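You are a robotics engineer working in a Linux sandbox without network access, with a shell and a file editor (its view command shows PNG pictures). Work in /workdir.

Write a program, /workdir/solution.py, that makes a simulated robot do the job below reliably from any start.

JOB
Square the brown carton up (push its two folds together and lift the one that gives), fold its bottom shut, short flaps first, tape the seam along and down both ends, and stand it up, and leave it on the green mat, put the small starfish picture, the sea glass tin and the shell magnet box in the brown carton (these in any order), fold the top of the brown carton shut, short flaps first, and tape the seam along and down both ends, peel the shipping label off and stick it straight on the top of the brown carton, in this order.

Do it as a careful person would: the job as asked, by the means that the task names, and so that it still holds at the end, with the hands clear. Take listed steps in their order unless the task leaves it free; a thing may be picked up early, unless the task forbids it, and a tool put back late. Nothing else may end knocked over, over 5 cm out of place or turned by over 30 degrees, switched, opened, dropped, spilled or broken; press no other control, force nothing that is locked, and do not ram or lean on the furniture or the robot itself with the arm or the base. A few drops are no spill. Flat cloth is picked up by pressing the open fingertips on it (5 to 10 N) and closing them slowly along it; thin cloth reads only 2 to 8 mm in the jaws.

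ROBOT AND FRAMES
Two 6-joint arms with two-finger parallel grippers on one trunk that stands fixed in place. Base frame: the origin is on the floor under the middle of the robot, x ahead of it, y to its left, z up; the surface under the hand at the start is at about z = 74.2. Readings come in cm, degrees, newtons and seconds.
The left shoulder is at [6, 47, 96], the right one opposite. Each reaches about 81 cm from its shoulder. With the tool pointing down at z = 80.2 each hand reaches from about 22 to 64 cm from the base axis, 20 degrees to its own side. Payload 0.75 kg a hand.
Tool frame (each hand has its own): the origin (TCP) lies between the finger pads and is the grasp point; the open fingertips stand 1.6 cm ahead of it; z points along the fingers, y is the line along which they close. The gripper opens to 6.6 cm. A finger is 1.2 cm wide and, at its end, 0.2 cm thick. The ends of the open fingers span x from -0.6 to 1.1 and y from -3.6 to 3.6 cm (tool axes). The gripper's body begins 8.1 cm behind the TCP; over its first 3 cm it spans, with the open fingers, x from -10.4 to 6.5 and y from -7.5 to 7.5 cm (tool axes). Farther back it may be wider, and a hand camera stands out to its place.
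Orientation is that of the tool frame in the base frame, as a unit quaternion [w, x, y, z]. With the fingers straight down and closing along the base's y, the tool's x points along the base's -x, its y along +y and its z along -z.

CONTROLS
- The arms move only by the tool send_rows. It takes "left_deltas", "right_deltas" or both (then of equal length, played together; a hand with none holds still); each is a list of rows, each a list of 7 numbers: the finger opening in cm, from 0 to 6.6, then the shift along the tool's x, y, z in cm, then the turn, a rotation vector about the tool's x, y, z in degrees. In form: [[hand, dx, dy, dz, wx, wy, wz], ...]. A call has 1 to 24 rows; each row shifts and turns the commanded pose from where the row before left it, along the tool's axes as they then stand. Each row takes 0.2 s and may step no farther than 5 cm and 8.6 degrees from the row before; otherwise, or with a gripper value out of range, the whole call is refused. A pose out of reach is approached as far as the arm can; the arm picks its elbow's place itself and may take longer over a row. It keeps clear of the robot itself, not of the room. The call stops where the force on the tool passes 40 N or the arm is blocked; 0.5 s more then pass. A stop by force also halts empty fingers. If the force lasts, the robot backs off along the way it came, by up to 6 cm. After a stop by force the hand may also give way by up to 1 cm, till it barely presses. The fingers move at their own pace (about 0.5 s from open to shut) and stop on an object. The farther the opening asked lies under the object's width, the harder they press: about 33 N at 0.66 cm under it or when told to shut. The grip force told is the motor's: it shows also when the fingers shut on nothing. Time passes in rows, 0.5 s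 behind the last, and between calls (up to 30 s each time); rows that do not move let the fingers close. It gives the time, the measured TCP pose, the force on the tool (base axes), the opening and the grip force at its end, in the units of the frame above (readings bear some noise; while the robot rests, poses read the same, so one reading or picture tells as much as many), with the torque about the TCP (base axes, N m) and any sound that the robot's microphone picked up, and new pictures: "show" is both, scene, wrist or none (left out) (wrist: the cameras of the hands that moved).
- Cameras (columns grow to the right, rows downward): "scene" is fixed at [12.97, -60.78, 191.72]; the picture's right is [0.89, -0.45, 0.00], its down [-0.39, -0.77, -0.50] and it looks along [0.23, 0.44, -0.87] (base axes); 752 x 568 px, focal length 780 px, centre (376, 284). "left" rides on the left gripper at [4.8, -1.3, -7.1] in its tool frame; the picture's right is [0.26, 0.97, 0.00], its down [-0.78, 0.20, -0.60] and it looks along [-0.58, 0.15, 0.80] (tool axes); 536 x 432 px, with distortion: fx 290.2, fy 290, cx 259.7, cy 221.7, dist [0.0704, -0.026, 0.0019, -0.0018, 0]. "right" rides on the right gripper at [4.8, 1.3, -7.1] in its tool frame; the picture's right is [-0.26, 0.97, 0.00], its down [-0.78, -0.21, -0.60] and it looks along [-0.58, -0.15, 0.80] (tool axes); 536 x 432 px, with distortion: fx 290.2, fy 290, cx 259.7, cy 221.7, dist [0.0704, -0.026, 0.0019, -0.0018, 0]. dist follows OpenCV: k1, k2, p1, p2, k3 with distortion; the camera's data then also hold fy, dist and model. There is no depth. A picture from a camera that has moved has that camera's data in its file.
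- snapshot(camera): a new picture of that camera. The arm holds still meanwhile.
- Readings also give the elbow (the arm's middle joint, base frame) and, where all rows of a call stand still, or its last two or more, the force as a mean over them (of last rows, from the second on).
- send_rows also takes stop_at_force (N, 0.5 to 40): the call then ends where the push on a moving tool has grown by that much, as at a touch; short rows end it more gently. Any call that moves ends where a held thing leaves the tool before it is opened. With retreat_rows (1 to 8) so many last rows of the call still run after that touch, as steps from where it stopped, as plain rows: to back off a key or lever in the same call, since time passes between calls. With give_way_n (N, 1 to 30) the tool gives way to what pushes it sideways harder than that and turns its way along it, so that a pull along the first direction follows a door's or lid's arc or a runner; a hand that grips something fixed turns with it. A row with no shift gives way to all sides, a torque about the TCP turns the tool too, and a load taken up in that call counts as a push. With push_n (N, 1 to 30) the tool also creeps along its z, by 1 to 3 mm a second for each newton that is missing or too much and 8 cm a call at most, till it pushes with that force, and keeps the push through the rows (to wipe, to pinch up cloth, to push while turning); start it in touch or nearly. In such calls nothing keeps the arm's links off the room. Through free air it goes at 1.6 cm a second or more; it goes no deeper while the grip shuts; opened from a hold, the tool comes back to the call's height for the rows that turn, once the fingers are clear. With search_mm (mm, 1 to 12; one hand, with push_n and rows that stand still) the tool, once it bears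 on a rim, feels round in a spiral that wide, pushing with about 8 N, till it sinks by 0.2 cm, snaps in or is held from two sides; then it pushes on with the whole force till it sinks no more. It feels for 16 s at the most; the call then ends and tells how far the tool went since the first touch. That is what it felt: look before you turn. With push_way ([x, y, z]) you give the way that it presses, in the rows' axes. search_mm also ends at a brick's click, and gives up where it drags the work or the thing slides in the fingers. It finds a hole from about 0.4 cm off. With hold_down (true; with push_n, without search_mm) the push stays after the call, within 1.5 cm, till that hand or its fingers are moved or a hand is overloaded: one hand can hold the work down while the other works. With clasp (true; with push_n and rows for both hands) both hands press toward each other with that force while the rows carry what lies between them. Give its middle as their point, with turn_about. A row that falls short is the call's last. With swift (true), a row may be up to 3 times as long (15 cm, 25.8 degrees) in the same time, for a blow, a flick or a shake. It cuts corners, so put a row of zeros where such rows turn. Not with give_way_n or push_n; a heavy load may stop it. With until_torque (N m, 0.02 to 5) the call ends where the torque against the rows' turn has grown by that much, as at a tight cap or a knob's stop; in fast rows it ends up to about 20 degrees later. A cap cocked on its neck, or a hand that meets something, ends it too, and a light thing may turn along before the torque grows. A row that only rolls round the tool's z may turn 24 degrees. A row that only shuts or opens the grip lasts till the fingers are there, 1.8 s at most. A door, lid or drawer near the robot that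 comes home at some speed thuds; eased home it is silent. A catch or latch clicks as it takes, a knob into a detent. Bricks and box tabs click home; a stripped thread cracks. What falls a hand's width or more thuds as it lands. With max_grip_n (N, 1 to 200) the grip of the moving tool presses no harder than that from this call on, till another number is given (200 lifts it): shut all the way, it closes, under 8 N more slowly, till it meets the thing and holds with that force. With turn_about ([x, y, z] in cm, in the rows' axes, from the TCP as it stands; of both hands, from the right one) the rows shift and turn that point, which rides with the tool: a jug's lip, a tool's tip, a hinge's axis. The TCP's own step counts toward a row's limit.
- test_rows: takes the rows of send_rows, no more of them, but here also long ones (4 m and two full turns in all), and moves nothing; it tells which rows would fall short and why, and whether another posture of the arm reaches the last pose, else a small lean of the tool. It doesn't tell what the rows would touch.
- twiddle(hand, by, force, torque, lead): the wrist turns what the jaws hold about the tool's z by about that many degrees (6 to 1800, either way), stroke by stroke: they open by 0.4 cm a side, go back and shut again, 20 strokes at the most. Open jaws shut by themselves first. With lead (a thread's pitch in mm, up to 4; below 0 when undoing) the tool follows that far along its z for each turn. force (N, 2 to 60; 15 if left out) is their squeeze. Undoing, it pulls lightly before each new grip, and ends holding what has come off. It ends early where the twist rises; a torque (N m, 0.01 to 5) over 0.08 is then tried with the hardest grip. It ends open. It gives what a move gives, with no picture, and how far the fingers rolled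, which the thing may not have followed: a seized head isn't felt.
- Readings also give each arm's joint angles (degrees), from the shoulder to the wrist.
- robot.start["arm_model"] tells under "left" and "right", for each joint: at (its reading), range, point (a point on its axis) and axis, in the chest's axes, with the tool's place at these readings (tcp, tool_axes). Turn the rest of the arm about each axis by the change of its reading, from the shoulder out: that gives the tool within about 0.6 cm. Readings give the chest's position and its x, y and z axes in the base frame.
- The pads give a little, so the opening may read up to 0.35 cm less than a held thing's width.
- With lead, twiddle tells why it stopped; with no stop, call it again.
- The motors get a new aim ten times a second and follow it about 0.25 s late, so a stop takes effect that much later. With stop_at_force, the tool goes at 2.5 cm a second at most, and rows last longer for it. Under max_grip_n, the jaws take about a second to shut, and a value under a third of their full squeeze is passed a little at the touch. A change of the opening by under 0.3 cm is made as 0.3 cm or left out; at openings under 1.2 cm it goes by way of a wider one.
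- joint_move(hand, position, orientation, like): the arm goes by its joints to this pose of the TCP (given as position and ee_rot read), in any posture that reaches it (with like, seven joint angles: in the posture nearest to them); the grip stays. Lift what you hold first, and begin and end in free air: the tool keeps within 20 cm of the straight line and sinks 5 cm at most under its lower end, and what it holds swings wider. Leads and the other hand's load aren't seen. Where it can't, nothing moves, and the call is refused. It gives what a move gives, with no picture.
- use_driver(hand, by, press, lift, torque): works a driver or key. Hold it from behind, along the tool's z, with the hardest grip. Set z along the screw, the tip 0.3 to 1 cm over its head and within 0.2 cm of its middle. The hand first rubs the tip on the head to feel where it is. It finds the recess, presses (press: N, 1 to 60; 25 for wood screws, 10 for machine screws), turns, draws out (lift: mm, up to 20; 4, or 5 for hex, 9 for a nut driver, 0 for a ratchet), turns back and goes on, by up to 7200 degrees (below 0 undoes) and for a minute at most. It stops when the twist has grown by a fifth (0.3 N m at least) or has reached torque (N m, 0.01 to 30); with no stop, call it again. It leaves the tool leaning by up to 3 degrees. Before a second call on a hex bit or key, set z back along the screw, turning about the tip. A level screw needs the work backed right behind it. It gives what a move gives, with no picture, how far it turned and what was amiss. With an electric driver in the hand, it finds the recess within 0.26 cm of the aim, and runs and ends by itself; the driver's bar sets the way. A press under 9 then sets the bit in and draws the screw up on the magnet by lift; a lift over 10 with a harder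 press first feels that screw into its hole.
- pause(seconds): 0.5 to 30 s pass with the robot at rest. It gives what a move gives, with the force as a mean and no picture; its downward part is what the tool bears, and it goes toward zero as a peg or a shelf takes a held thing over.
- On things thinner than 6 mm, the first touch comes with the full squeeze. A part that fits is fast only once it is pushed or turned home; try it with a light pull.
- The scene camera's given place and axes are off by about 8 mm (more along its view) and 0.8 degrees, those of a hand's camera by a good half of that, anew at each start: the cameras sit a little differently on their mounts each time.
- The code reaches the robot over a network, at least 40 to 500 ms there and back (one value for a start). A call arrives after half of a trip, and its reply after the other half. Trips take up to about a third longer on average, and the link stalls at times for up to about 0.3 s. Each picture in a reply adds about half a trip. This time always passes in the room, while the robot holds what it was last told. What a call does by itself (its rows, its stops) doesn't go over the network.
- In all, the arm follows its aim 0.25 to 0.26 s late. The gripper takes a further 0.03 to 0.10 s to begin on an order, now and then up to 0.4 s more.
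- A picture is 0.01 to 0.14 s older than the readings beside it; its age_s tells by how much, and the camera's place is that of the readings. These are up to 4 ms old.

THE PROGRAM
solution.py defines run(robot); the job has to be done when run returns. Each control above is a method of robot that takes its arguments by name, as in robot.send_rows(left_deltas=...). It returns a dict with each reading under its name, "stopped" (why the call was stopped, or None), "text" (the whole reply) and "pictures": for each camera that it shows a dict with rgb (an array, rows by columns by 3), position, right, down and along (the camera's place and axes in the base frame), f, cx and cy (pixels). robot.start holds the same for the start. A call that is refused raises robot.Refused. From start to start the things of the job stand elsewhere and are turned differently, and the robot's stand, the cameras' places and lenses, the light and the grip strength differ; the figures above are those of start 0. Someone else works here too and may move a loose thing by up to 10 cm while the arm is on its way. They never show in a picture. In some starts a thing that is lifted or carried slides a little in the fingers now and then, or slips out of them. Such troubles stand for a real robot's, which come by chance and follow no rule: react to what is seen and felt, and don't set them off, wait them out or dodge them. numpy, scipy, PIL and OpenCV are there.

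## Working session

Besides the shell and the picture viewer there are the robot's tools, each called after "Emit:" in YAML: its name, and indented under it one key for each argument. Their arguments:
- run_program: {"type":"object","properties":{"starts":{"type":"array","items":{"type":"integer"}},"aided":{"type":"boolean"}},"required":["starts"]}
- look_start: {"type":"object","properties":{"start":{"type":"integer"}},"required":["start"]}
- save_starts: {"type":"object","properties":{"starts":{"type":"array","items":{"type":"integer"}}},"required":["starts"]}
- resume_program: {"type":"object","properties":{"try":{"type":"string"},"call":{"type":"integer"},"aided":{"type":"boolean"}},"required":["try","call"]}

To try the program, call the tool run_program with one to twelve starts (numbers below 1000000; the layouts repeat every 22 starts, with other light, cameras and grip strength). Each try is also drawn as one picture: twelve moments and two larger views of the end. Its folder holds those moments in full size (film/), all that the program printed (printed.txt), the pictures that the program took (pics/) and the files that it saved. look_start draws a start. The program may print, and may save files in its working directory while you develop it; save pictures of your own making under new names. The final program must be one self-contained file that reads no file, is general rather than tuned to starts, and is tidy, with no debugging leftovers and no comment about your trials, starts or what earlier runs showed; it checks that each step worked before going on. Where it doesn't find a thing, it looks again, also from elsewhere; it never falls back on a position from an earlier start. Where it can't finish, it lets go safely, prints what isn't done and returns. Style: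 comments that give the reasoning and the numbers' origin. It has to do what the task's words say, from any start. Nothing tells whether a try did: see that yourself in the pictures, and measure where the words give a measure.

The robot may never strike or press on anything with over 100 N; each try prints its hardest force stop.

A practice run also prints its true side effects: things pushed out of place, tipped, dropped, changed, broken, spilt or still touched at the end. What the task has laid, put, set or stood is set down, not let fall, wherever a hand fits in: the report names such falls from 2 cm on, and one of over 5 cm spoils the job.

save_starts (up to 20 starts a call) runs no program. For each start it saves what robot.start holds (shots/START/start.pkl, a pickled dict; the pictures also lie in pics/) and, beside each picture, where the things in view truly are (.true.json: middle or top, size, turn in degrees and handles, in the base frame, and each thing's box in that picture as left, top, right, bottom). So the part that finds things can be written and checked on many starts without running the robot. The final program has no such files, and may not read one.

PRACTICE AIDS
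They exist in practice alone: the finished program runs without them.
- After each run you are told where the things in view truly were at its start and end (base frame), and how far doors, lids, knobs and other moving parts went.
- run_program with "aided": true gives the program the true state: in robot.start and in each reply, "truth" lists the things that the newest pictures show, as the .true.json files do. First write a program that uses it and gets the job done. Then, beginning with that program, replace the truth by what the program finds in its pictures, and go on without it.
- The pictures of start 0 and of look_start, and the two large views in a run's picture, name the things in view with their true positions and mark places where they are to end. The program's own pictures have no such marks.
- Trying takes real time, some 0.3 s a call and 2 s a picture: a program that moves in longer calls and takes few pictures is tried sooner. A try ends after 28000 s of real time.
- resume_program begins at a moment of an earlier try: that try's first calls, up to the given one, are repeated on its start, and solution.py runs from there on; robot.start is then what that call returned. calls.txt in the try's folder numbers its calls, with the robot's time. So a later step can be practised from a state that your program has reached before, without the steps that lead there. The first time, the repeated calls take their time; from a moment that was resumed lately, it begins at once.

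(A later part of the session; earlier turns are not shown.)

```bash
cd /workdir; cat src/f_sight.py src/g_square.py
```

```text
# ----------------------------------------------------------------------------
# Looking: where the mat, the carton and the loose things are.
# ----------------------------------------------------------------------------
# What the arms keep off without looking: all that lies low on the table, and the leaflet,
# a tent 27 cm high whose front leans back by 20 degrees, from 4 cm or more behind the mat.
LOW_THINGS = (pose((55, 0, TABLE)), vec(38, 70, 6))
LEAFLET = (pose((61.5, -11, TABLE), rot(Y, 20)) @ pose((12, 0, 14)), vec(12, 31, 14))
GRID = slab(range(-14, 15, 2), range(-20, 21, 2), MAT)


class Sight(Mover):
    def __init__(self, robot):
        super().__init__(robot)
        self.scene = self.scene_as_told = View(robot.start["pictures"]["scene"]).pose
        self.mat = self.carton = None
        self.places = {}  # {kind: pose} of what lies on the table
        self.sightings = []  # of the mat's grid
        self.rng = np.random.default_rng(0)
        self.clutter = False  # scene pixels that have the carton's colour but are not the carton

    def things(self, but=None):
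        leaflet = shifted(LEAFLET[0], X * (0 if self.mat is None else max(0, self.mat[0, 3] - 42.5))), LEAFLET[1]
        return [leaflet] + [(M @ B, half) for kind, M in self.places.items() if kind is not but for B, half in kind.boxes]

    def obstacles(self):
        return [LOW_THINGS] + self.things() + (self.carton.boxes() if self.carton else [])

    def look(self, arm=None):
        """A picture from a hand's camera, or else from the scene camera."""
        name = arm.name if arm else "scene"
        self.take(self.robot.pause(seconds=0.5))
        view = View(self.robot.snapshot(camera=name)["pictures"][name])
        if arm:
            view.pose = arm.read @ arm.mount
            view.hide(arm.shape()[:2] + self.other(arm).shape())
        else:
            view.pose = self.scene
            view.hide(self.left.shape() + self.right.shape())
            view.clear *= np.logical_not(self.clutter & (view.card > 0.2))
        return view

    def find_mat(self):
        """The mat and the flat carton, as the scene camera tells them before it is calibrated."""
        for posture in (PARK, PARK + vec(-30, -25, 0, 0, 0, 0)):
            for arm in self.arms:
                self.travel(arm, posture)
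            view = self.look()
            mat, _ = view.search(GREEN_MAT, (45, 0), 25, GREEN_MAT.turns, 0.5)
            flat, _ = view.search(FLAT_CARTON, mat, 18, FLAT_CARTON.turns, 0.5)

            def parts(p):
                return GREEN_MAT.at(level_pose(*p[:3])) + Carton("lying", *p[3:], skew=2).parts()

            fit, agreement = view.match([view.green, view.card], parts, (*mat, *flat), (2, 2, 4) * 2)
            if agreement > 0.8:
                self.mat, self.carton = level_pose(*fit[:3]), Carton("lying", *fit[3:], skew=2)
                carton = cv2.dilate(view.paint(self.carton.parts()), np.ones((13, 13))) > 0
                self.clutter = cv2.dilate(np.uint8((view.card > 0.2) & ~carton), np.ones((3, 3))) > 0
                return
        raise Trouble("the mat with the flat carton was not found")

    def grid_views(self, arm):
        """Joint angles from which the hand's camera sees much of the grid, each unlike those before."""
        rng, boxes, (M, half), views = self.rng, self.obstacles(), self.carton.bounds(), []
        spots = place(self.mat, GRID)
        spots = spots[(np.abs(place(inv(M), spots)) > half + 0.5).any(1)]
        for _ in range(1500):
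            way = rot_exp((*rng.normal(size=2) * 22, 0)) @ -Z
            R = axes(way, x=rng.normal(size=3)) @ rot(X, -12)  # the fingers hide the lower part of the picture
            camera = pose(rng.choice(spots) - way * rng.uniform(22, 32), R)
            Q, margin = arm.follow(arm.ik(camera @ inv(arm.mount))[0][rng.integers(2)], [camera @ inv(arm.mount)])
            if margin > 8 and way[2] < -0.75 and arm.clearance(Q, boxes, self.other(arm))[0] > 3:
                x, y, z = place(inv(camera), spots).T
                rays = spots + np.linspace(0, 1, 25)[:, None, None] * (camera[:3, 3] - spots)
                hidden = (np.abs(place(inv(M), rays)) < half).all(2).any(0)
                views.append((Q[0], ((abs(x) < 0.8 * z) & (abs(y + 0.3 * z) < 0.4 * z) & ~hidden).sum()))
        taken = [motors + arm.zero for a, motors, *_ in self.sightings if a is arm]
        for _ in range(min(10, len(views))):
            q, _ = max(views, key=lambda v: v[1] * min([norm(v[0] - t) for t in taken] + [130]))
            taken.append(q)
            yield q

    def calibrate_arms(self, wanted):
        """Take pictures of the grid till each hand has about so many that agree."""
        def missing(arm):
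            return wanted - sum(sighting[0] is arm for sighting in self.sightings)

        for _ in range(3):
            for arm in filter(missing, self.arms):
                for q in self.grid_views(arm):
                    self.travel(arm, q, grip=6.6)
                    grid = read_grid(self.look(arm), self.mat, self.carton)
                    self.sightings += [(arm, arm.motors, *grid)] if grid else []
                    if not missing(arm):
                        break
                self.park(arm)
            if self.sightings:
                zeros = [arm.zero for arm in self.arms]
                self.mat, self.sightings = calibrate(self.arms, self.sightings, self.mat)
                for arm, zero in zip(self.arms, zeros):
                    arm.q = arm.q + arm.zero - zero
            if max(map(missing, self.arms)) <= 1:
                return
        if max(map(missing, self.arms)) > wanted - 3:
            raise Trouble("the mat's grid could not be read")

    def calibrate(self, wanted):
        """The arms by the grid, and then the scene camera by the mat's outline."""
        self.calibrate_arms(wanted)
        self.scene = self.scene_as_told
        view, carton = self.look(), self.carton

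        def camera(p):
            return self.scene @ pose(p[:3], rot_exp(p[3:6]))

        def parts(p):  # moving the things the other way is the same as moving the camera
            things = GREEN_MAT.at(self.mat) + carton.changed(p[6:]).parts()
            return [(place(self.scene @ inv(camera(p)), corners), number) for corners, number in things]

        fit, _ = view.match([view.green, view.card], parts, np.zeros(10), (0.8, 0.8, 1.2, 0.8, 0.8, 0.8, 3, 3, 5, 0.5))
        self.scene, self.carton = camera(fit), carton.changed(fit[6:10])

    def find_carton(self, *guesses, skew=0.01, flaps=()):
        """Fit the carton to a scene picture, and tell by how many cm it had to be moved.

        It is in one of the guessed states; skew and flaps say how far those may be off the guess.
        """
        view, best = self.look(), None
        spread = (4, 4, 10, skew, *flaps)
        # Someone may have moved it by 10 cm: where the fit is poor, begin from places round about.
        for x, y in [(0, 0)] + [(8 * cos(a), 8 * sin(a)) for a in range(0, 360, 60)]:
            for guess in guesses or [self.carton]:
                def parts(p):
                    return GREEN_MAT.at(self.mat) + start.changed(p).parts()

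                start = guess.changed((x, y, 0, 0))
                fit, agreement = view.match([view.green, view.card], parts, np.zeros(len(spread)), spread, (16, 8, 4, 2, 1))
                if best is None or view.misfit < best[0]:
                    best = view.misfit, agreement, start.changed(fit)
            if best[1] > 0.92:
                break
        if best[1] < 0.8:
            raise Trouble("the carton is not as it should be")
        before, self.carton = self.carton, best[2]
        return max(norm(vec(self.carton.x - before.x, self.carton.y - before.y)), abs(self.carton.turn - before.turn) / 5)

    def look_from(self, arm, spot, far, tilts=(0, 15, 30, 45), sides=range(0, 360, 45)):
        """Look at a spot with a hand's camera, at the first of the tilts that the arm allows.  None if there is none."""
        options, boxes = [], self.obstacles()
        for tilt in tilts:
            for side in sides if tilt else [0]:
                way = pointing(rot(Z, side) @ X, tilt, Y)[:, 2]
                for turn in range(0, 360, 30):
                    M = pose(spot - far * way, axes(way, x=rot(Z, turn) @ X) @ rot(X, -15)) @ inv(arm.mount)
                    Q, margin = arm.posture([M])
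                    if margin > 5 and arm.clearance(Q, boxes, self.other(arm))[0] > 2:
                        options.append(Q[0])
            if options:
                self.travel(arm, min(options, key=lambda q: np.abs((q - arm.q) * SWEEP).sum()), grip=6.6)
                return self.look(arm)
        return None

    def bare_mat(self, view):
        """The mat's pixels, as its edge could pass for a thing's."""
        mat = (view.paint(GREEN_MAT.at(self.mat)) > 0) & (view.green > 0.3)
        return cv2.dilate(np.uint8(mat), np.ones((7, 7))) > 0

    def spot(self, view, kind, centre, reach):
        """The pose of a loose thing in a view, or None."""
        M = view.find(kind, centre, reach, self.bare_mat(view))
        if kind is GUN and M is not None:  # its parts lie at different heights, which the flat pattern ignores
            fit, _ = view.match([view.blue, view.orange], lambda p: GUN.at(M @ level_pose(*p)), (0, 0, 0), (1, 1, 4), (4, 2, 1))
            M = M @ level_pose(*fit)
        return M

    def survey(self, arm, kinds):
        """Find things on an arm's side of the table with its camera."""
        scores = dict.fromkeys(kinds, 0)

        def spots():
            """Where they were last, where the scene camera sees something like them, and then all over."""
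            yield from [self.places[kind][:2, 3] for kind in kinds if kind in self.places]
            self.park(arm)
            scene = self.look()
            for kind in kinds:
                if scores[kind] < 0.65:
                    yield scene.search(kind, (50, 32 * arm.side), 25, kind.turns, 0.4, self.bare_mat(scene))[0][:2]
            yield from [(x, y * arm.side) for y in (38, 22, 50) for x in (42, 60, 30)]

        for x, y in spots():
            view = self.look_from(arm, vec(x, y, TABLE + 3), 40)
            for kind in kinds if view else []:
                M = self.spot(view, kind, (x, y), 25)
                if M is not None and view.score > scores[kind]:
                    self.places[kind], scores[kind] = M, view.score
            if min(scores.values()) > 0.65:
                break
        for kind in kinds:
            if not scores[kind]:
                raise Trouble("the %s was not found" % kind.name)

    def is_still_there(self, arm, kind):
        """A last look from just over a thing, where too little of it shows to do more than check."""
        view, M = self.look(arm), self.places[kind]
        turns = [heading(M[:, 0]) + turn for turn in (-20, 0, 20)]
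        (x, y, _), _ = view.search(kind, M[:2, 3], 10, turns, 0.2, self.bare_mat(view))
        return norm((x, y) - M[:2, 3]) < 1.2

    def reach_for(self, arm, kind, choose, grip):
        """Bring a hand over a loose thing and look again from there, as it may be moved meanwhile.

        choose gives the path for the thing's pose; its first pose has the thing in the hand's picture.
        """
        for _ in range(5):
            before = self.places[kind]
            path = choose(before)
            self.approach({arm: path}, grip)
            M = self.spot(self.look(arm), kind, before[:2, 3], 12)
            if M is None:
                self.survey(arm, [kind])
                continue
            M = self.places[kind] = pose(M[:3, 3], before[:3, :3]) if kind is TIN else M
            if steps_between(M, before, 1.5, 8) == 1:
                return [M @ inv(before) @ P for P in path]
        raise Trouble("the %s could not be made out from close by" % kind.name)


# ----------------------------------------------------------------------------
# Squaring the carton up and standing it on its top flaps.
# ----------------------------------------------------------------------------
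SPRUNG = 76  # the skew that the carton keeps by itself


class Squaring(Sight):
    def reach_for_carton(self, paths_for, grip, **loose):
        """Bring the hands to the paths for the carton; it may be moved meanwhile, so look again from there."""
        for _ in range(4):
            self.approach(paths_for(self.carton), grip)
            moved = self.find_carton(**loose)
            paths = paths_for(self.carton)
            if moved < 1.5:
                self.approach({arm: path for arm, path in paths.items() if not arm.leads_into(path)}, grip)
                self.go({arm: path[0] for arm, path in paths.items()}, 1)
                return paths
        raise Trouble("the carton does not stay in its place")

    def squaring_paths(self, carton):
        """Fingertip poses, in a frame under the middle of the lower wall: the walls are 22 and 15 cm."""
        base = level_pose(carton.x, carton.y, carton.turn, MAT) @ pose(-X * HALF_SHORT * cos(carton.skew))

        def at(x, z, tilt):
            return base @ tip_at(vec(x, 0, z), pointing(X, tilt, -Y))

        def fold(angle, out=0.0):
            """The right fold swings round the lower wall's right edge, against the flank of the finger.

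            That flank has to face the left fold: if it faced higher, the carton would ride up it.
            """
            aside, under = np.interp(angle, (2, 10, 45), (0.3, 0, 0.2)), np.interp(angle, (2, 10, 45), (0.35, 0.45, 1.2))
            return at(11 + aside + out + 15 * cos(angle), CARD - under + 15 * sin(angle), np.interp(angle, (10, 45), (-22, -5)))

        first = carton.skew if carton.skew > 8 else 2
        # The left fingertip stands on the mat; its hand leans back before the left wall rises against it.
        left = [at(-13, 7, 30), at(-12.5, 1.5, 30), at(-12.3, 0, 30), at(-11.3, 0, 30)]
        right = [shifted(fold(first, 2), 6 * Z), shifted(fold(first, 1.5), Z), fold(first, 1.2), fold(first)]
        for angle in np.interp(range(7), (0, 1, 2, 6), (first + 8, first + 17, first + 27, 92)):
            left.append(at(-11.2, 0, np.interp(angle, (50, 92), (30, 45))))
            right.append(fold(angle))
        # Let go at 90 degrees it would fall flat again.  Folded on to 130 it springs back to about 76.
        for angle in (6, 12, 20, 28, 37, 45, 30, 15, 5, 0):
            left.append(at(11 - 21.9 * cos(angle), 0.4 + 21.9 * sin(angle), 45 + angle / 4))
            right.append(at(10.7, 14.3, -8 - angle / 2))
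        left += [at(-12.5, 2, 45), at(-15, 8, 45)]
        right += [at(16, 14.3, -15), at(19, 20, -15)]
        return {self.left: left, self.right: right}

    def slide_carton(self, goal):
        """Slide the flat or shut carton under two fingertips, which grip it better than the mat does."""
        def paths_for(carton):
            flat = carton.stance == "lying"
            top = level_pose(carton.x, carton.y, carton.turn, MAT + 0.9) if flat else shifted(carton.rim, CARD * Z)
            spots = ((-10, 0), (11, 0)) if flat else ((-7, 4.5), (7, -4.5))  # beside the tape
            return {arm: [arm.reaching(place(top, (*spot, z))) for z in (6, 2, 0)] for arm, spot in zip(self.arms, spots)}

        for force in (6, 9, 12):
            if norm(vec(self.carton.x - goal.x, self.carton.y - goal.y)) < 1.2 and abs(self.carton.turn - goal.turn) < 4:
                break
            paths = self.reach_for_carton(paths_for, 0)
            start, push = self.carton, {arm: -force * Z for arm in self.arms}
            way = [paths_for(start.changed(share * vec(goal.x - start.x, goal.y - start.y, goal.turn - start.turn, 0)))
                   for share in (0.25, 0.5, 0.75, 1)]
            self.go({arm: path[1:] for arm, path in paths.items()}, 1)
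            self.press(push)
            self.go({arm: [paths[arm][2] for paths in way] for arm in self.arms}, 1, 2)
            self.let_up(*self.arms)
            self.go({arm: path[0] for arm, path in way[-1].items()})
            self.find_carton(goal)

    def squaring_place(self):
        """Where both hands have the most room: mostly aslant, with the right fold beside the gun's slim handle."""
        def room(carton):
            paths = [(arm, path[1:18:2]) for arm, path in self.squaring_paths(carton).items()]
            paths.append((self.left, self.standing_path(carton.squared(SPRUNG))))
            return min(arm.room(path, self.things()) for arm, path in paths)

        places = [self.carton.but(x=x, y=y, turn=turn) for x, turn in ((37, -120), (38.5, -115), (41, -110))
                  for y in (-10, -8.5, -11.5, -7, -13)]
        return max(places, key=lambda carton: min(room(carton), 2))

    def square_up(self):
        left, right = self.arms
        for force in (22, 27, 30):
            if self.carton.skew < 8:
                self.slide_carton(self.squaring_place())
            paths = self.reach_for_carton(self.squaring_paths, 0)
            along = self.carton.frame[:3, 0] * (force if self.carton.skew < 12 else 3)

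            def run(first, last, step, **options):
                self.go({arm: path[first:last + 1] for arm, path in paths.items()}, step, **options)

            run(1, 1, 1)
            self.settle(left, right)
            run(2, 2, 0.4, push={left: -4 * Z})
            self.settle(right)
            run(3, 3, 0.4)
            # Nearly flat, the carton only starts to open under about 20 N; lifted without that it tips as a plank.
            self.press({left: along - 4 * Z, right: -along})
            run(4, 4, 0.4)
            run(5, 6, 0.7, push={left: along / 10 - 2 * Z, right: -along / 10})
            run(7, 10, 0.7, push={left: 0 * Z, right: 0 * Z})
            run(11, 22, 0.7)
            self.carton = self.carton.squared(SPRUNG)
            self.park(right, left)
            self.find_carton(self.carton, self.carton.squared(4), skew=20)
            if self.carton.skew > 60:
                return
        raise Trouble("the carton did not square up")

    def taping_place(self, stance):
        """Across the right arm's line of reach, and so near that its shoulder bears the gun at the far end."""
        return Carton(stance, np.clip(self.mat[0, 3] - 3, 40, 42), -7, -47)

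    def standing_path(self, carton):
        goal = self.taping_place("on flaps")
        at = vec(HALF_SHORT * cos(carton.skew) - 6.5, HALF_SHORT * sin(carton.skew) + CARD / 2, HALF_WALL + FLAP - 2)
        R = axes((sin(20), 0, -cos(20)), x=-X)  # this slant keeps the forearm's roll in range
        # The hand comes in sloping by 12 degrees, which keeps the wrist off the robot's platform.
        reach = [carton.frame @ pose(at + back * Z, rot(X, -12) @ R) for back in (5, 0)]
        # The carton hangs from the flap's crease and droops, so it is carried high until it is upright.
        return reach + [shifted(blend(carton.frame, goal.frame, share), lift * Z) @ pose(at, R) for share, lift in
                        ((0, 7), (0.2, 11), (0.4, 11), (0.6, 10), (0.8, 8), (1, 5), (1, 1.5), (1, -0.2))]

    def stand_on_top_flaps(self):
        """Take the upper bottom flap between the left fingers and swing the carton upright under it."""
        left = self.left
        for _ in range(4):
            path = self.reach_for_carton(lambda carton: {left: self.standing_path(carton)}, 4, skew=5)[left]
            lying, upright = self.carton, self.taping_place("on flaps").but(skew=self.carton.skew)
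            self.go({left: path[1]}, 1)
            self.settle(left)
            self.set_grip(0, left, max_grip_n=200)
            try:
                left.carry(0.12)
                self.go({left: path[2:-1]}, 2, 5)
                self.settle(left)
                self.go({left: path[-1]}, 0.5)
                left.carry()
                states = [upright]
            except Slipped:
                states = [lying, lying.but(x=upright.x, y=upright.y, turn=-85), upright, upright.but(turn=-85)]
            self.set_grip(4, left)
            self.go({left: left.aim @ pose(-7 * Z)})
            self.carton = states[0]
            self.park(left)
            self.find_carton(*states, skew=8)
            if self.carton.stance == "on flaps":
                return
        raise Trouble("the carton could not be stood on its top flaps")
```

```bash
cd /workdir; cat src/i_turn.py src/j_load.py src/k_label.py src/l_job.py src/z_run.py
```

```text
# ----------------------------------------------------------------------------
# Turning the carton over and opening it wide.
# ----------------------------------------------------------------------------
class Turning(Closing):
    def loading_place(self):
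        """Between the arms, wholly on the mat, and within the left hand's reach from end to end."""
        return self.carton.but(x=max(38, self.mat[0, 3] - 6), y=2, turn=-85)

    def clasp_pose(self, carton, arm, roll, lift, out=0.0, pitch=10):
        """Both open fingertips on an end wall, in line with the centre of weight, with the carton rolled so far.

        Tipped by more than 12 degrees they would skid on the card.  The hands are set off sideways against
        each other: whichever tips touch first, three of them will.
        """
        weight = 1.6  # from the walls' middle toward the top flaps
        height = carton.frame[2, 3] + (weight if carton.stance == "on bottom" else -weight)
        frame = level_pose(carton.x, carton.y, carton.turn, height + lift) @ pose(R=rot(X, roll))
        spot = arm.side * vec(-HALF_LONG - CARD - out, 1.65, 0)
        return frame @ tip_at(spot, pointing(arm.side * X, 90 - pitch * cos(roll), Z))

    def clasp_way(self, carton, arm, roll):
        """Down beside an end wall and on to it."""
        return [self.clasp_pose(carton, arm, roll, *at) for at in ((12, 2.5, 30), (1, 2), (0, 0))]

    def clasp_place(self, wanted, roll):
        """A place on the mat, near the one wanted, where the hands can come down so low."""
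        def room(carton):
            return min(arm.room(self.clasp_way(carton, arm, roll), self.things()) for arm in self.arms)

        places = [wanted.changed((x, y, turn, 0)) for x in (0, -2, 2) for y in (0, -2, -4, -6) for turn in (0, 10, -10)]
        places.sort(key=lambda c: 2 * abs(c.x - wanted.x) + abs(c.y - wanted.y) + abs(c.turn - wanted.turn) / 4)
        return max(places, key=lambda carton: min(room(carton), 0.5))

    def turning_paths(self, carton, goal):
        def path(arm, sense):
            # 7 cm up, the flaps swing clear of the mat and the hands of what lies beside it.
            way = vec(goal.x - carton.x, goal.y - carton.y, goal.turn - carton.turn, 0)
            rolling = [self.clasp_pose(carton.changed(way * roll / 180), arm, sense * roll, 7) for roll in range(0, 181, 15)]
            return self.clasp_way(carton, arm, 0) + rolling + [self.clasp_pose(goal, arm, 180, 1.5)] + self.clasp_way(goal, arm, 180)[::-1]

        options = [{arm: path(arm, sense) for arm in self.arms} for sense in (1, -1)]
        return max(options, key=lambda paths: min(arm.posture(path)[1] for arm, path in paths.items()))

    def turn_over(self):
        def run(part, step, turn=5, **options):
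            self.go({arm: path[part] for arm, path in paths.items()}, step, turn, **options)

        if self.carton.stance == "on bottom":
            return
        self.slide_carton(self.clasp_place(self.loading_place().but(y=-2), 0))
        goal = self.clasp_place(self.loading_place().but(stance="on bottom", flaps=(0, 0, 0, 0)), 180)
        paths = self.reach_for_carton(lambda carton: self.turning_paths(carton, goal), 6.6)
        run(1, 1.5)
        self.settle(*self.arms)
        run(2, 0.5)
        self.press(self.from_both_sides((14, 0, 0)))
        for part in (np.s_[3:6], np.s_[6:13], np.s_[13:-3]):
            run(part, 1.2)
            if norm(place(self.left.read, TIP) - place(self.right.read, TIP)) < 2 * HALF_LONG - 2:
                raise Slipped("the carton slipped from between the hands")
        run(-3, 0.4)
        run(-2, 0.5, push=self.from_both_sides((0, 0, 0)))
        run(-1, 2)
        self.carton = goal
        self.park(*self.arms)
        self.find_carton(flaps=(3, 3, 3, 3))

    def spread_long_flaps(self):
        """The hand's cameras need the room.  Both at once and by their middles, or the carton would slide or spin."""
        def pose_for(carton, arm, angle, gap=0.0):
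            return self.bending_pose(carton, arm.side * vec(-1, HALF_SHORT, 0), -arm.side * X, arm.side * Y, angle, gap, 36)

        if max(self.carton.flaps[2:]) < -30:
            return
        self.pinch_and_bend(pose_for, Y, self.loading_place())
        self.crease(pose_for, Y, 96)
        self.carton = self.carton.but(flaps=(0, 0, -52, -52))
        self.park(*self.arms)
        self.find_carton(flaps=(0.1, 0.1, 15, 15))
        if max(self.carton.flaps[2:]) > -30:
            raise Trouble("the long flaps do not stay spread")


# ----------------------------------------------------------------------------
# Putting the three things in: side by side, across the carton.
# ----------------------------------------------------------------------------
# Place along the carton, and the hand's lean toward the middle that keeps its body off the short flap.
SLOTS = {PICTURE: (6.6, 20), MAGNETS: (-6.6, -20), TIN: (0, 0)}
PITCH = 6  # toward the camera's side, which leaves both cameras the same room over the long flaps


class Loading(Turning):
    item = None  # what the left hand holds: its kind, where it lay and the way down to there
    covered = 0  # see floor_covered()

    def picking_path(self, kind, M):
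        """Over a thing and down round its long sides, as upright as its neighbours allow."""
        def path(turn, pitch, lean):
            R = rot(X, lean) @ pointing(-X, PITCH + pitch, X)
            grip = M @ level_pose(0, 0, turn) @ tip_at(Z * (TABLE + 2 * kind.boxes[0][1][2] - 2.1), R)
            return [grip @ pose((3, 0, -11)), grip @ pose(-4 * Z), grip]

        slants = sorted(((pitch, lean) for pitch in range(-40, 31, 10) for lean in (0, 10, -10)), key=norm)
        paths = [path(turn, *slant) for slant in slants for turn in range(0, 360, 30 if kind is TIN else 180)]
        return self.left.roomiest(paths, self.things(but=kind) + self.carton.boxes(), 1)

    def pick_up(self, kind):
        """Returns the thing's corners in the tool frame."""
        left, (body, half) = self.left, kind.boxes[0]
        for trust in (False, False, True, True):
            path = self.reach_for(left, kind, lambda M: self.picking_path(kind, M), 6.6)
            self.go({left: path[1]}, 1.5)
            self.settle(left, within=0.15)
            if (trust or self.is_still_there(left, kind)) and self.creep(left, path[2]):
                break
            self.go({left: path[1::-1]}, 1.5)
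        else:
            raise Trouble("the fingers do not get round the %s" % kind.name)
        self.settle(left, within=0.15)
        self.set_grip(0, left, max_grip_n=22)
        corners = block(inv(left.read) @ self.places[kind] @ body, half)
        self.item = kind, self.places.pop(kind), path
        left.carry(2 * half[1] - 0.9, np.column_stack([corners, np.ones(len(corners))]))
        self.nudge(left, 2 * Z, 0.7)
        self.nudge(left, 6 * Z, 1.5)
        return corners

    def slot_path(self, carton, kind, corners):
        """From above the flaps down to where the thing's lowest corner is just over the floor."""
        along, lean = SLOTS[kind]
        floor = MAT + CARD * (2 if along else 1) + 0.25  # the short flaps do not reach to the middle

        def path(side, back):
            R = rot(Z, carton.turn) @ rot(Y, -lean) @ pointing(-side * Y, PITCH, side * Y)
            spots = corners @ R.T
            at = place(carton.frame, (along, 0, 0)) - spots.mean(0)
            down = pose((at[0], at[1], floor - spots[:, 2].min()), R)
            above = tip_at(place(carton.rim, (0, 0, FLAP + 4.5)), rot(carton.frame[:3, 1], lean - back) @ R)
            return [above] + [down @ pose(-up * Z) for up in (7, 2.5, 0)]

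        paths = [path(side, back) for back in (10, 20, 30) for side in (-1, 1)]
        return max(paths, key=lambda path: min(self.left.room(path[:-1], []), 2))

    def put_in(self, kind):
        left = self.left
        corners = self.pick_up(kind)
        path = self.reach_for_carton(lambda carton: {left: self.slot_path(carton, kind, corners)}, 0)[left]
        self.go({left: path[1:3]}, 1.2)
        self.settle(left)
        self.creep(left, path[3])
        self.let_item_go()
        self.go({left: path[2::-1]}, 1.2)

    def let_item_go(self, least=0.0):
        self.item = None
        self.left.carry()
        self.set_grip(np.clip(self.left.width + 1, least, 6.6), self.left)

    def put_item_back(self):
        (kind, home, path), left = self.item, self.left
        self.approach({left: path}, 0)
        self.go({left: path[1]}, 1.5)
        self.creep(left, path[2])
        self.let_item_go()
        self.places[kind] = home
        self.go({left: path[1::-1]}, 1.5)

    def floor_covered(self):
        """The area in cm2 that things cover of the carton's floor: they are paler and less brown than it."""
        view = self.look_from(self.left, self.carton.frame[:3, 3], 33)
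        if view is None:
            raise Trouble("there is no looking into the carton")
        spots = place(self.carton.frame, slab(np.arange(-10.5, 10.6, 0.25), np.arange(-6.5, 6.6, 0.25), -1.7))[None]
        brown, shade, clear = (view.sample(image, spots) for image in (view.redness - view.blueness, view.shade, view.clear))
        floor = brown > np.percentile(brown, 75) - 0.2
        return (~floor * (shade > np.percentile(shade[floor], 25)) * clear).sum() / 16

    def load(self):
        left = self.left
        for kind in ITEMS:
            for _ in range(6):
                if kind not in self.places:
                    break
                try:
                    self.put_in(kind)
                except Slipped:
                    self.let_item_go(5.5)
                    self.go({left: left.aim @ pose(-5 * Z)})
                fallen, covered = pose((*left.read[:2, 3], 0)), self.floor_covered()
                if covered > self.covered + 10:  # the tin, which is the smallest, covers 25
                    self.covered = covered
                else:
                    self.places[kind] = fallen
                    self.survey(left, [kind])
            else:
                raise Trouble("the %s could not be put in" % kind.name)
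        self.park(left)


# ----------------------------------------------------------------------------
# The label.  A point of its way is (x, z, slope): where the pinched spot is, from
# the middle of the flat label, and how steeply the label runs down from there.
# ----------------------------------------------------------------------------
PINCH = (-4, 0.1, 15)
# The 9.7 cm beyond the pinch do not stretch, and droop by 14 degrees: both ways keep them just taut.
PEELING = ((-3.8, 1, 25), (-3, 2.5, 30), (-2, 4, 30), (-0.5, 6, 30), (1, 8, 30), (1.5, 12, 25))
LAYING = ((-1.9, 9, 25), (-1.9, 5.9, 25), (-2.8, 4.3, 25), (-3.5, 2.7, 25), (-3.9, 1.3, 23), (-4.1, 0.6, 22))
LEAVING = ((-4.1, 1.3, 22), (-8, 1.6, 22), (-11, 5, 22))
# One finger above the label and one under it, from straight ahead or aslant, with the camera on either side.
HOLDS = [tip_at(0 * Z, rot(Z, turn) @ axes(X, x=side * Y)) for turn in (0, -15, 15, -30, 30, -45, 45) for side in (1, -1)]


def label_way(frame, points, hold):
    return [frame @ pose((x, 0, z), rot(Y, slope)) @ hold for x, z, slope in points]


class Labelling(Loading):
    hold = None  # the left tool's pose on the label while it has it

    def peeling_path(self, M, hold):
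        path = label_way(shifted(M, LABEL.level * Z), ((-6, 9, 55), (-9, 1.5, 15), (-7.2, 0.8, 15), PINCH) + PEELING, hold)
        # The first pose has the whole label in the camera's view, beyond the fingers.
        return [path[0] @ pose(place(inv(path[0]) @ M, (1, 0, LABEL.level)) - (-2, 0, 11))] + path[1:]

    def label_room(self, M, carton, hold):
        """Room in cm for peeling and laying."""
        left, boxes = self.left, self.things(but=LABEL)
        ways = ((self.peeling_path(M, hold), boxes + carton.boxes()), (label_way(carton.top, LAYING + LEAVING, hold), boxes))
        return min(2, *(left.room(path, boxes) for path, boxes in ways))

    def labelling_place(self):
        """Wholly on the mat, and out of the way of the hand that fetches the label."""
        best = None
        for y, turn in ((0, -60), (0, -75), (-6, -60), (-6, -75), (0, -90), (-6, -90)):
            carton = self.carton.but(x=self.mat[0, 3] - 1, y=self.mat[1, 3] + y, turn=turn)
            room = max(self.label_room(self.places[LABEL], carton, hold) for hold in HOLDS)
            if best is None or room > best[0]:
                best = room, carton
            if room == 2:
                break
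        return best[1]

    def peel_label(self):
        left = self.left

        def choose(M):
            return self.peeling_path(M, max(HOLDS, key=lambda hold: self.label_room(M, self.carton, hold)))

        self.slide_carton(self.labelling_place())
        self.park(self.right, left)
        for _ in range(3):
            path = self.reach_for(left, LABEL, choose, 6.6)
            feeder, left.grip = self.places[LABEL], 3
            self.go({left: path[1:3]}, 1.2)
            self.settle(left)
            self.go({left: path[3]}, 0.6)
            self.settle(left)
            self.set_grip(0, left, max_grip_n=200)
            self.go({left: path[4:]}, 0.4)
            if self.spot(self.look(left), LABEL, feeder[:2, 3], 2) is None:
                self.hold = inv(label_way(shifted(feeder, LABEL.level * Z), [PINCH], np.eye(4))[0]) @ path[3]
                return left.carry(balls=[(0, 0, 5, 5), (0, 0, 9, 5)])
        raise Trouble("the label could not be peeled off")

    def rubbing_pose(self, arm, x, y, z):
        """Closed fingertips on the carton's top, with the hands leaning apart."""
        toward, camera = (rot(Z, -15) @ X, -Z) if arm is self.left else (rot(Z, -50) @ -X, -Z)
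        return self.carton.top @ tip_at(vec(x, y, z), pointing(toward, 40, camera))

    def lay_label(self):
        (left, right), hold = self.arms, self.hold
        if hold is None:
            return
        self.reach_for_carton(lambda carton: {left: label_way(carton.top, LAYING + LEAVING, hold)}, 0)
        self.hold = None
        left.carry()
        self.settle(left)
        self.go({left: label_way(self.carton.top, LAYING[1:], hold)}, 0.4)

        # The glue also holds the lower finger, so the right hand presses the far half on before that is drawn out.
        path = [self.rubbing_pose(right, x, 0, z) for x, z in ((6, 7), (4.5, 2), (4.5, 0), (1, 0))]
        self.approach({right: path}, 0)
        self.go({right: path[1]}, 1)
        self.settle(right)
        self.go({right: path[2]}, 0.5, push={right: -3 * Z})
        self.go({right: path[3]}, 0.5, push={right: self.carton.top[:3, :3] @ vec(-3, 0, -3)})
        left.grip = 1.5
        self.go({left: label_way(self.carton.top, LEAVING, hold)}, 0.35)
        self.let_up(right)
        self.go({right: self.rubbing_pose(right, 3, 0, 3)}, 1)

    def smooth_label(self):
        """Outward with both hands at once, so that the carton stays in its place."""
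        left, right = self.arms
        self.approach({arm: [self.rubbing_pose(arm, -arm.side * x, 0, z) for x, z in ((5, 6), (5, 0), (0, 0))]
                       for arm in (right, left)}, 0)
        for middle, y in ((-1.7, 0), (0, 2.6), (1.7, -2.6)):
            def both(out, z, shift=middle):
                return {arm: self.rubbing_pose(arm, shift - arm.side * out, y, z) for arm in self.arms}

            self.go(both(2.2, 1.5), 1)
            self.settle(left, right)
            self.go(both(2.2, 0), 0.5, push=self.from_both_sides((0, 0, -2.5)))
            self.go(both(5.4, 0, 0), 0.4, push=self.from_both_sides((-3, 0, -2.5)))
            self.let_up(left, right)
            self.go(both(5.4, 2, 0), 1)
        self.go(both(7, 7, 0))
        self.park(right, left)
        self.find_carton()
        self.check_label()

    def check_label(self):
        top = self.carton.top
        stuck = Kind("label", top[2, 3], [(slab((-5.7, 5.7), (-3.8, 3.8), 0), [1])], maps=["paper"])
        (*_, turn), score = self.look().search(stuck, top[:2, 3], 2.5, self.carton.turn + np.arange(-20, 21), 0.2)
        if score < 0.5 or abs(turn - self.carton.turn) > 10:
            raise Trouble("the label is not straight on the carton's top")


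# ----------------------------------------------------------------------------
# The job.
# ----------------------------------------------------------------------------
class Job(Labelling):
    def get_ready(self):
        for arm in self.arms:
            self.anchor(arm)
        self.find_mat()
        self.calibrate(5)

    def find_things(self):
        for arm, kinds in ((self.left, ITEMS + (LABEL,)), (self.right, (GUN,))):
            self.survey(arm, kinds)
            self.park(arm)

    def steps(self):
        return [("find the mat and the carton", self.get_ready),
                ("find the tape gun, the label and the three things", self.find_things),
                ("square the carton up", self.square_up),
                ("stand it with its bottom up", self.stand_on_top_flaps),
                ("calibrate on the part of the mat that it has freed", lambda: self.calibrate(9)),
                ("fold and tape its bottom", self.close_end),
                ("stand it up on the mat", self.turn_over),
                ("spread its long flaps", self.spread_long_flaps),
                ("put the three things in", self.load),
                ("fold and tape its top", self.close_end),
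                ("peel the label off", self.peel_label),
                ("stick the label on", self.lay_label),
                ("smooth the label down", self.smooth_label)]

    def draw_back(self, arm):
        """Out of touch: back along the fingers, or with the gun up and away from the carton, as far as the range allows."""
        away = unit((arm.aim[:3, 3] - self.carton.frame[:3, 3]) * (1, 1, 0)) if self.carton else 0 * Z
        ways = [Z + away / 2, Z] if arm.weight else [-arm.aim[:3, 2], Z - arm.aim[:3, 2], Z]
        for far in (7, 4):
            for way in ways:
                path = [arm.aim, shifted(arm.aim, far * unit(way))]
                if arm.leads_into(path):
                    return self.go({arm: path[1]}, 1)

    def back_off(self):
        """After a mishap: end all pushes, put down what is held and take the hands out of the way."""
        for arm in self.arms:
            arm.push = 0 * Z
            self.anchor(arm)
        for arm in self.arms:
            if not len(arm.load):
                arm.carry()
                self.set_grip(max(arm.grip, 2), arm)
            if np.abs(arm.q - PARK).max() > 5:
                self.draw_back(arm)
        if self.right.weight:
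            self.put_gun_back()
        if self.item:
            self.put_item_back()
        self.park(self.right, self.left)

    def take_stock(self):
        """Find the carton again, with its flaps wherever the step that was broken off has left them."""
        if self.carton is None:
            return
        if self.carton.stance == "lying":
            self.find_carton(self.carton, self.carton.squared(4), self.carton.squared(SPRUNG), skew=20)
            return
        sprung = [self.carton.but(flaps=(85, 85, 45, 45))] if min(self.carton.flaps[:2]) > 80 else []
        self.find_carton(self.carton, *sprung, skew=5, flaps=(0.1, 0.1, 20, 20))

    def attempt(self, name, step):
        """Do a step, with two more tries from a clean state.  False if it stays undone."""
        for tries in range(4):
            try:
                if tries:
                    self.back_off()
                    if tries == 3:
                        break
                    self.take_stock()
                step()
                return True
            except Exception as trouble:  # whatever it is, the hands must not be left pressing or holding
                print("Trouble on the way to %s: %s." % (name, trouble))
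        return False


def run(robot):
    job = Job(robot)
    steps = job.steps()
    while steps and job.attempt(*steps[0]):
        del steps[0]
    print("Not done: %s." % "; ".join(name for name, _ in steps) if steps else "The parcel is packed, taped and labelled.")
```

```bash
cd /workdir; cat tmp/r4.py; echo ------; cat dev/harness.py; echo -----; cat dev/y1.py; echo ----; cat dev/dry_a.py dev/dry_b.py; cat dev/dr.sh
```

```text
exec(open('/workdir/tmp/r1.py').read().split("if __name__")[0])
np.set_printoptions(precision=2)
GUN_ROLL = [(drum(3.6, 0.8, 5.15, (74.6, 79.4)), 2), (drum(3.6, 0.8, 3.5, 79.4), 1)]
PV=pose((-3.5,-1.7,75.7))
def see(v,read,start,spread):
    gun=read@inv(GUN_GRIP)
    def parts(p): return [(place(gun@PV@pose(R=rot(Y,p[3]))@inv(PV)@pose(p[:3]),c),n) for c,n in GUN_ROLL]
    f,a=v.match([ramp(v.blueness-v.redness,0.1,0.25),v.card],parts,start,spread,(16,8,4)); return f,a,v.misfit
V=[(l[2](),r[5][1][0]) for l,r in R[:8]]
for ref in (0,1):
  seat,a,m=see(*V[ref],(0,0,0,SW[ref]),(.5,.2,.5,.001)); print('seat',seat,a,m)
  for k in range(8):
    print(SW[k],*[ '%s %.2f |'%(f,a) for f,a,m in (see(*V[k],(*seat[:3],8),s) for s in ((1e-3,1e-3,1e-3,15),(.3,1e-3,1e-3,15),(.3,.2,1e-3,15)))])
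------
# ======================= DEV HARNESS =======================
import pickle, time, traceback, glob
np.set_printoptions(precision=1, suppress=True, linewidth=200)
import builtins
def log(*a):
    with open('log.txt','a') as f: builtins.print(*a,file=f)
def print(*a):
    import sys
    builtins.print(*a)
    if sys.exc_info()[1]: log('TROUBLE',' '.join(x.name for x in traceback.extract_tb(sys.exc_info()[2]) if x.name not in('g','h','attempt')),type(sys.exc_info()[1]).__name__,str(sys.exc_info()[1])[:150])
class Spy:
    def __init__(s,robot,n=0):
        s._r=robot; s.start=robot.start; s.Refused=robot.Refused; s.n=n; s.tr={}; s.job=None; s.rd=np.eye(4); s.quiet=False; s.last=None; s.seen(robot.start)
    def seen(s,o):
        s.fresh={t['name'].replace('brown carton ',''):dict(t) for t in o.get('truth',[])}
        j=s.job
        if j and j.sightings and 'green mat' in s.tr and j.mat is not None and hasattr(j,'calibrated'):
            T=j.mat@inv(level_pose(*s.tr['green mat']['top'][:2],0))
            for n,t in s.fresh.items():
                if n!='green mat':
                    for k in('centre','top','handles'):
                        if k in t and np.size(t[k]) and not isinstance(t[k][0],dict): t[k]=np.round(place(T,t[k]),1).tolist()
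                    if 'yaw' in t: t['yaw']+=heading(T[:,0])
        s.tr.update(s.fresh)
    def line(s):
        m='    T '+' '.join(''.join(w[0] for w in n.split()[:2])+':%.0f'%t['now'] for n,t in sorted(s.fresh.items()) if 'now' in t and abs(t['now'])>1.5 and n not in('right wall','back wall'))
        c=s.fresh.get('brown carton')
        if c: m+=' C%s y%.0f t%.0f'%(c['centre'],c['yaw'],c['tilt'])
        g=s.fresh.get('blue tape gun'); j=s.job
        if g and j and j.right.weight and g.get('handles'):
            G=inv(j.gun_grip@inv(s.rd)); h=g['handles'][0]; h=h['at'] if isinstance(h,dict) else h
            a,b=place(inv(G),vec(*g['centre']))-(0,0,76.9),place(inv(G),vec(*h))-(0,0,76.9); d=a-b
            m+=' G[%.1f %.1f %.1f] tw%.0f,%.0f'%(*a,heading(d)-heading((9.38,1.66)),heading((d[0],d[2])))
        if m!=s.last: log(m)
        s.last=m
    def __getattr__(s,name):
        def call(**kw):
            if name=='send_rows' and SHOW and not s.quiet and 'show' not in kw: kw['show']=SHOW
            o=getattr(s._r,name)(**kw); s.n+=1; s.seen(o)
            for l in o['text'].split('\n'):
                if l and not l.startswith(('left_','right_','chest','time','left joints','right joints','taken','stopped','stops so far')): log(s.n,'!!',l[:200])
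            if o.get('stopped'): log(s.n,'STOP',o['stopped'][:130])
            if name=='send_rows' and not s.quiet:
                out=''
                for a in s.job.arms:
                    if a.name+'_deltas' in kw:
                        r=a.fk(np.delete(o[a.name+'_joint angles'],2)+a.zero); p=place(r,a.point); s.rd=r if a.name=='right' else s.rd
                        out+=' %s%s e%s F%s g%.2g'%(a.name[0],np.round(p,1),np.round(p-place(a.aim,a.point),1),np.round(o[a.name+'_wrist_force']).astype(int),o[a.name+'_gripper_width'])
                log(s.n,out)
                if s.fresh: s.line()
            return o
        return call
SHOW=None
KINDS={k.name:k for k in list(globals().values()) if isinstance(k,Kind)}
def flat(v):
    if isinstance(v,Kind): return '__kind:'+v.name
    if isinstance(v,dict): return {flat(k):flat(x) for k,x in v.items()}
    if isinstance(v,(list,tuple,set)): return type(v)(flat(x) for x in v)
    if hasattr(v,'__dict__') and type(v).__name__ in globals(): return {'__cls':type(v).__name__,'__id':id(v),**flat(v.__dict__)}
    return v
def unflat(v,seen):
    if isinstance(v,str) and v.startswith('__kind:'): return KINDS[v[7:]]
    if isinstance(v,dict) and '__cls' in v:
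        if v['__id'] not in seen:
            o=seen[v['__id']]=object.__new__(globals()[v['__cls']]); o.__dict__.update({k:unflat(x,seen) for k,x in v.items() if not k.startswith('__')})
        return seen[v['__id']]
    if isinstance(v,dict): return {unflat(k,seen):unflat(x,seen) for k,x in v.items()}
    if isinstance(v,(list,tuple,set)): return type(v)(unflat(x,seen) for x in v)
    return v
def key(o): return 'ck_%s.pkl'%'_'.join('%.1f'%x for x in (*o['left_position'],*o['right_position']))
def state(j): return flat({k:v for k,v in j.__dict__.items() if k not in('robot','reply')})
def ckpt(j,name):
    pickle.dump((j.robot.n,j.reply['time_s'],name,j.robot.tr,state(j)),open('ck_%d.pkl'%j.robot.n,'wb')); log('==',name,'call',j.robot.n,'t %.0f'%j.reply['time_s'])
def begin(robot,cls,ck=None):
    spy=Spy(robot)
    if 'scene' not in spy.start.get('pictures',{}): spy.start={**spy.start,'pictures':pickle.load(open('/workdir/shots/0/start.pkl','rb'))['pictures']}
    j=cls(spy); spy.job=j; j.at=None
    if ck:
        best=None
        for f in glob.glob('/workdir/runs/%s/ck_%d.pkl'%ck if isinstance(ck,tuple) else '/workdir/runs/%s_*/ck_*.pkl'%ck):
            c=pickle.load(open(f,'rb')); d=c[4]; e=np.abs(d['left']['motors']-j.left.motors).sum()+np.abs(d['right']['motors']-j.right.motors).sum()+abs(c[1]-robot.start['time_s'])
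            if best is None or e<best[0]: best=e,f,c
        spy.n,_,name,t,d=best[2]; spy.tr={**t,**spy.tr}; j.__dict__.update(unflat(d,{})); j.at=name; j.scene_as_told=d.get('scene_as_told',j.scene); log('resumed',best[1],name,'%.1f'%best[0])
        for a in j.arms: a.__dict__.update({**Arm(a.name).__dict__,**a.__dict__})
    return j
def snap(j,c='scene'): j.robot.snapshot(camera=c); j.robot.line()
def hush(f):
    def g(s,*a,**k):
        q=s.robot.quiet; s.robot.quiet=True
        try: return f(s,*a,**k)
        finally: s.robot.quiet=q
    return g
for _n in ('travel','settle'): setattr(Mover,_n,hush(getattr(Mover,_n)))
def after(cls,name,g):
    f=getattr(cls,name)
    def h(s,*a,**k):
        t=time.process_time()
        try: r=f(s,*a,**k)
        except Trouble as e: log('  ',name,'raised',e); raise
        g(s,r,time.process_time()-t,*a,**k); return r
    setattr(cls,name,h)
def true_carton(j):
    t=j.robot.tr; c=t.get('brown carton'); i=t.get('inside')
    if not i: return ''
    s=t['left wall']['now'] if 'left wall' in t else 0
    if j.carton.stance=='lying':
        p=vec(*c['centre'])+rot(Z,c['yaw'])@X*7.5*cos(s) if 'brown carton' in j.robot.fresh else vec(*i['top'])+rot(Z,i['yaw'])@vec(7.5*cos(s),4.24,0)
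    else: p=vec(*c['centre'])+rot(Z,c['yaw']+(s if j.carton.stance=='on flaps' else -s))@X*7.6
    k=j.carton; return 'err [%.1f %.1f] turn %.1f skew %.0f'%(k.x-p[0],k.y-p[1],wrap(k.turn-(c or i)['yaw'],180),k.skew-s)+('' if 'brown carton' in j.robot.fresh else ' (stale)')
def show_carton(j,*a,**k):
    c=j.carton; log('   carton [%.1f %.1f] turn %.1f skew %.0f'%(c.x,c.y,c.turn,c.skew),np.round(c.flaps),true_carton(j),'agree %.2f'%MATCH[-1][0],'misfit %.0f'%MATCH[-1][1],'cpu %.1f'%a[1]); j.robot.line()
MATCH=[]
after(View,'match',lambda s,r,t,*a,**k: MATCH.append((r[1],s.misfit)))
after(Sight,'find_carton',show_carton); after(Sight,'find_mat',show_carton)
def _cal(j,r,t,*a):
    j.calibrated=1
    m=j.robot.tr.get('green mat'); log('   calib',[sum(s[0] is a for s in j.sightings) for a in j.arms],'mat',j.mat[:2,3]-(m['top'][:2] if m else 0),'%.1f'%heading(j.mat[:,0]),j.left.zero,j.right.zero); show_carton(j,r,t)
after(Sight,'calibrate',_cal)
TRUE={'starfish picture':'small starfish picture','tape gun':'blue tape gun'}
def _spot(j,M,t,view,kind,*a):
    T=j.robot.tr.get(TRUE.get(kind.name,kind.name))
    if M is None: log('   spot',kind.name,'none %.2f'%view.score)
    else: log('   spot',kind.name,'%.2f'%view.score,M[:2,3],'%.0f'%heading(M[:,0]),*(['err',M[:2,3]-T['centre'][:2],'%.0f'%wrap(heading(M[:,0])-T['yaw']-90*(kind is LABEL))] if T else []))
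after(Sight,'spot',_spot)
def _look(j,v,t,arm=None):
    with open('looks.pkl','ab') as f: pickle.dump((j.robot.n,arm.name if arm else 'scene',v.pose,np.packbits(v.clear>0),flat({k:x for k,x in j.__dict__.items() if k in('mat','carton','places','held')}),[(a.read,a.width,a.q_read) for a in j.arms],j.robot.fresh),f)
after(Sight,'look',_look)
def _gun(j,r,t):
    G=inv(GUN_GRIP)@j.gun_grip; log('   in hand',place(j.gun_grip,(0,0,0))-GUN_GRIP[:3,3],rot_log(G[:3,:3]),'agree %.2f'%MATCH[-1][0]); j.robot.rd=j.right.read; j.robot.line()
after(Closing,'find_gun_in_hand',_gun)
def _search(v,r,t,kind,*a):
    if kind.name=='label': log('   label on top',r[0],'%.2f'%r[1])
after(View,'search',_search)
after(Loading,'floor_covered',lambda j,r,t: log('   covered %.0f'%r))
after(Closing,'end_is_bare',lambda j,r,t,arm: log('   bare',arm.name,r))
after(Job,'back_off',lambda j,r,t: log('   backed off',j.robot.n))
def _tape(s,f=Closing.tape_up): log('== tape%s call'%('2'*(s.carton.stance=='on bottom')),s.robot.n,'t %.0f'%s.reply['time_s']); return f(s)
Closing.tape_up=_tape
def steps(j,todo,until=None):
    names=[n for n,_ in todo]
    try:
        for n,f in todo[names.index(j.at) if j.at else 0:]:
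            ckpt(j,n)
            if n==until: break
            if not j.attempt(n,f): log('GAVE UP',n); break
        else: ckpt(j,'end')
    except Exception: log(''.join(traceback.format_exc().splitlines(True)[-7:]))
-----
def which(robot):
    for n in range(20):
        s=pickle.load(open('/workdir/shots/%d/start.pkl'%n,'rb'))
        if norm(np.subtract(s['left_position']+s['right_position'],robot.start['left_position']+robot.start['right_position']))<0.3 and np.abs(s['pictures']['scene']['position']-np.array(robot.start['pictures']['scene']['position'])).max()<0.02: return n
def once(cls,name,g,count=1,when=lambda *a:True):
    f=getattr(cls,name); left=[count]
    def h(s,*a,**k):
        r=f(s,*a,**k)
        if left[0] and when(s,*a): left[0]-=1; log('INJECT after',name); g(s,*a)
        return r
    setattr(cls,name,h)
def drop(j,arm,w): j.set_grip(w,arm); j.set_grip(0,arm)
def fail(j,*a): raise Trouble('injected')
def run(robot):
    n=which(robot) if not CK else None
    j=begin(robot,Job,CK); j.exp=getattr(j,'exp',EXP.get(n,'')); log('start',n,j.exp)
    if 'G' in j.exp: once(Closing,'take_gun',lambda j:drop(j,j.right,3.2),1); once(Closing,'take_gun',lambda j:drop(j,j.right,2.6),1,lambda j:j.carton.stance=='on bottom')
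    if 'I' in j.exp:
        for k in ITEMS: once(Loading,'pick_up',lambda j,k:drop(j,j.left,6),1,lambda j,a,k=k:a is k)
    if 'J' in j.exp:
        f=Closing.crease; Closing.crease=lambda s,p,w,m:f(s,p,w,128 if m>140 and s.carton.stance=='on flaps' and max(s.carton.flaps[:2])<30 else m)
    if 'F' in j.exp:
        once(Closing,'pinch_and_bend',fail); once(Closing,'find_gun_in_hand',fail); once(Loading,'pick_up',fail)
        once(Mover,'feel',fail,1,lambda j,arm,way,r:j.carton.stance=='on bottom' and way@j.carton.rim[:3,0]>0)
    names='start survey square stand calib fold turn spread load fold2 peel lay smooth'.split()
    steps(j,[(n,f) for n,(_,f) in zip(names,j.steps())],UNTIL)
EXP={2:'G',13:'G',14:'I',17:'I',8:'J',19:'F'}
CK=None; UNTIL=None; INSPECT=False
----
def _take(s,reply,f=Mover.__dict__.get('_t0') or Mover.take):
    f(s,reply); s.heard+='rip snap' if s.right.weight and s.carton and place(inv(s.carton.rim),place(s.right.aim,s.right.point))[0]<-21 else 'rip'
if '_t0' not in Mover.__dict__: Mover._t0=Mover.take
Mover.take=_take
Mover.feel=lambda s,arm,way,reach,*a,**k:(s.go({arm:shifted(arm.aim,way*reach/2)}),True)[1]
def _fg(s):
    s.hold_gun(GUN_GRIP@pose(R=rot(Y,float(os.environ.get('SW',np.random.uniform(1,11)))))); return 0
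Closing.find_gun_in_hand=_fg
Labelling.check_label=lambda s:None
def _spot(s,view,kind,*a,f=Sight.spot): return None if kind is LABEL and s.left.grip==0 else f(s,view,kind,*a)
Sight.spot=_spot
def _fc(s,n=[0]):
    s.look_from(s.left,s.carton.frame[:3,3],33) or 1/0; return 30*sum(k not in s.places for k in ITEMS)
Loading.floor_covered=_fc
V.redness=V.blueness=0; V.sample=lambda s,im,p:np.full(p.shape[1],1 if p.shape[1]==20 else 0)
def _lf(s,*a,f=Sight.__dict__.get('_lf0') or Sight.look_from):
    v=f(s,*a)
    if v is None: builtins.print('   no look',a[1],a[3:4])
    return v
if '_lf0' not in Sight.__dict__: Sight._lf0=Sight.look_from
Sight.look_from=_lf
g['EXP'].update({2:'',13:'',14:'',17:''})
def _plan(start,goal,cl,margin=3.0,f=g.get('_plan0') or g['plan']):
    try: return f(start,goal,cl,margin)
    except Trouble:
        import traceback
        print('NOWAY',[x.name for x in traceback.extract_stack()][-6:-1],np.round(start),np.round(goal),np.round(cl(joint_line([start,goal],8)),1)); raise
g.setdefault('_plan0',g['plan']); g['plan']=_plan
#!/bin/bash
# dry run from the very start on two cores, leaving solution.py as it was
cd /workdir; sed "s/^CK=.*/CK=None; UNTIL=${U:-None}; INSPECT=False/" dev/y1.py > /tmp/y.py; cat src/[a-y]_*.py dev/harness.py /tmp/y.py > tmp/solution.py
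export M=${M:-8} C=${C:-1} OMP_NUM_THREADS=1 OPENBLAS_NUM_THREADS=1
echo "$@" | xargs -n1 -P2 timeout 280 python3 dev/dry.py
```

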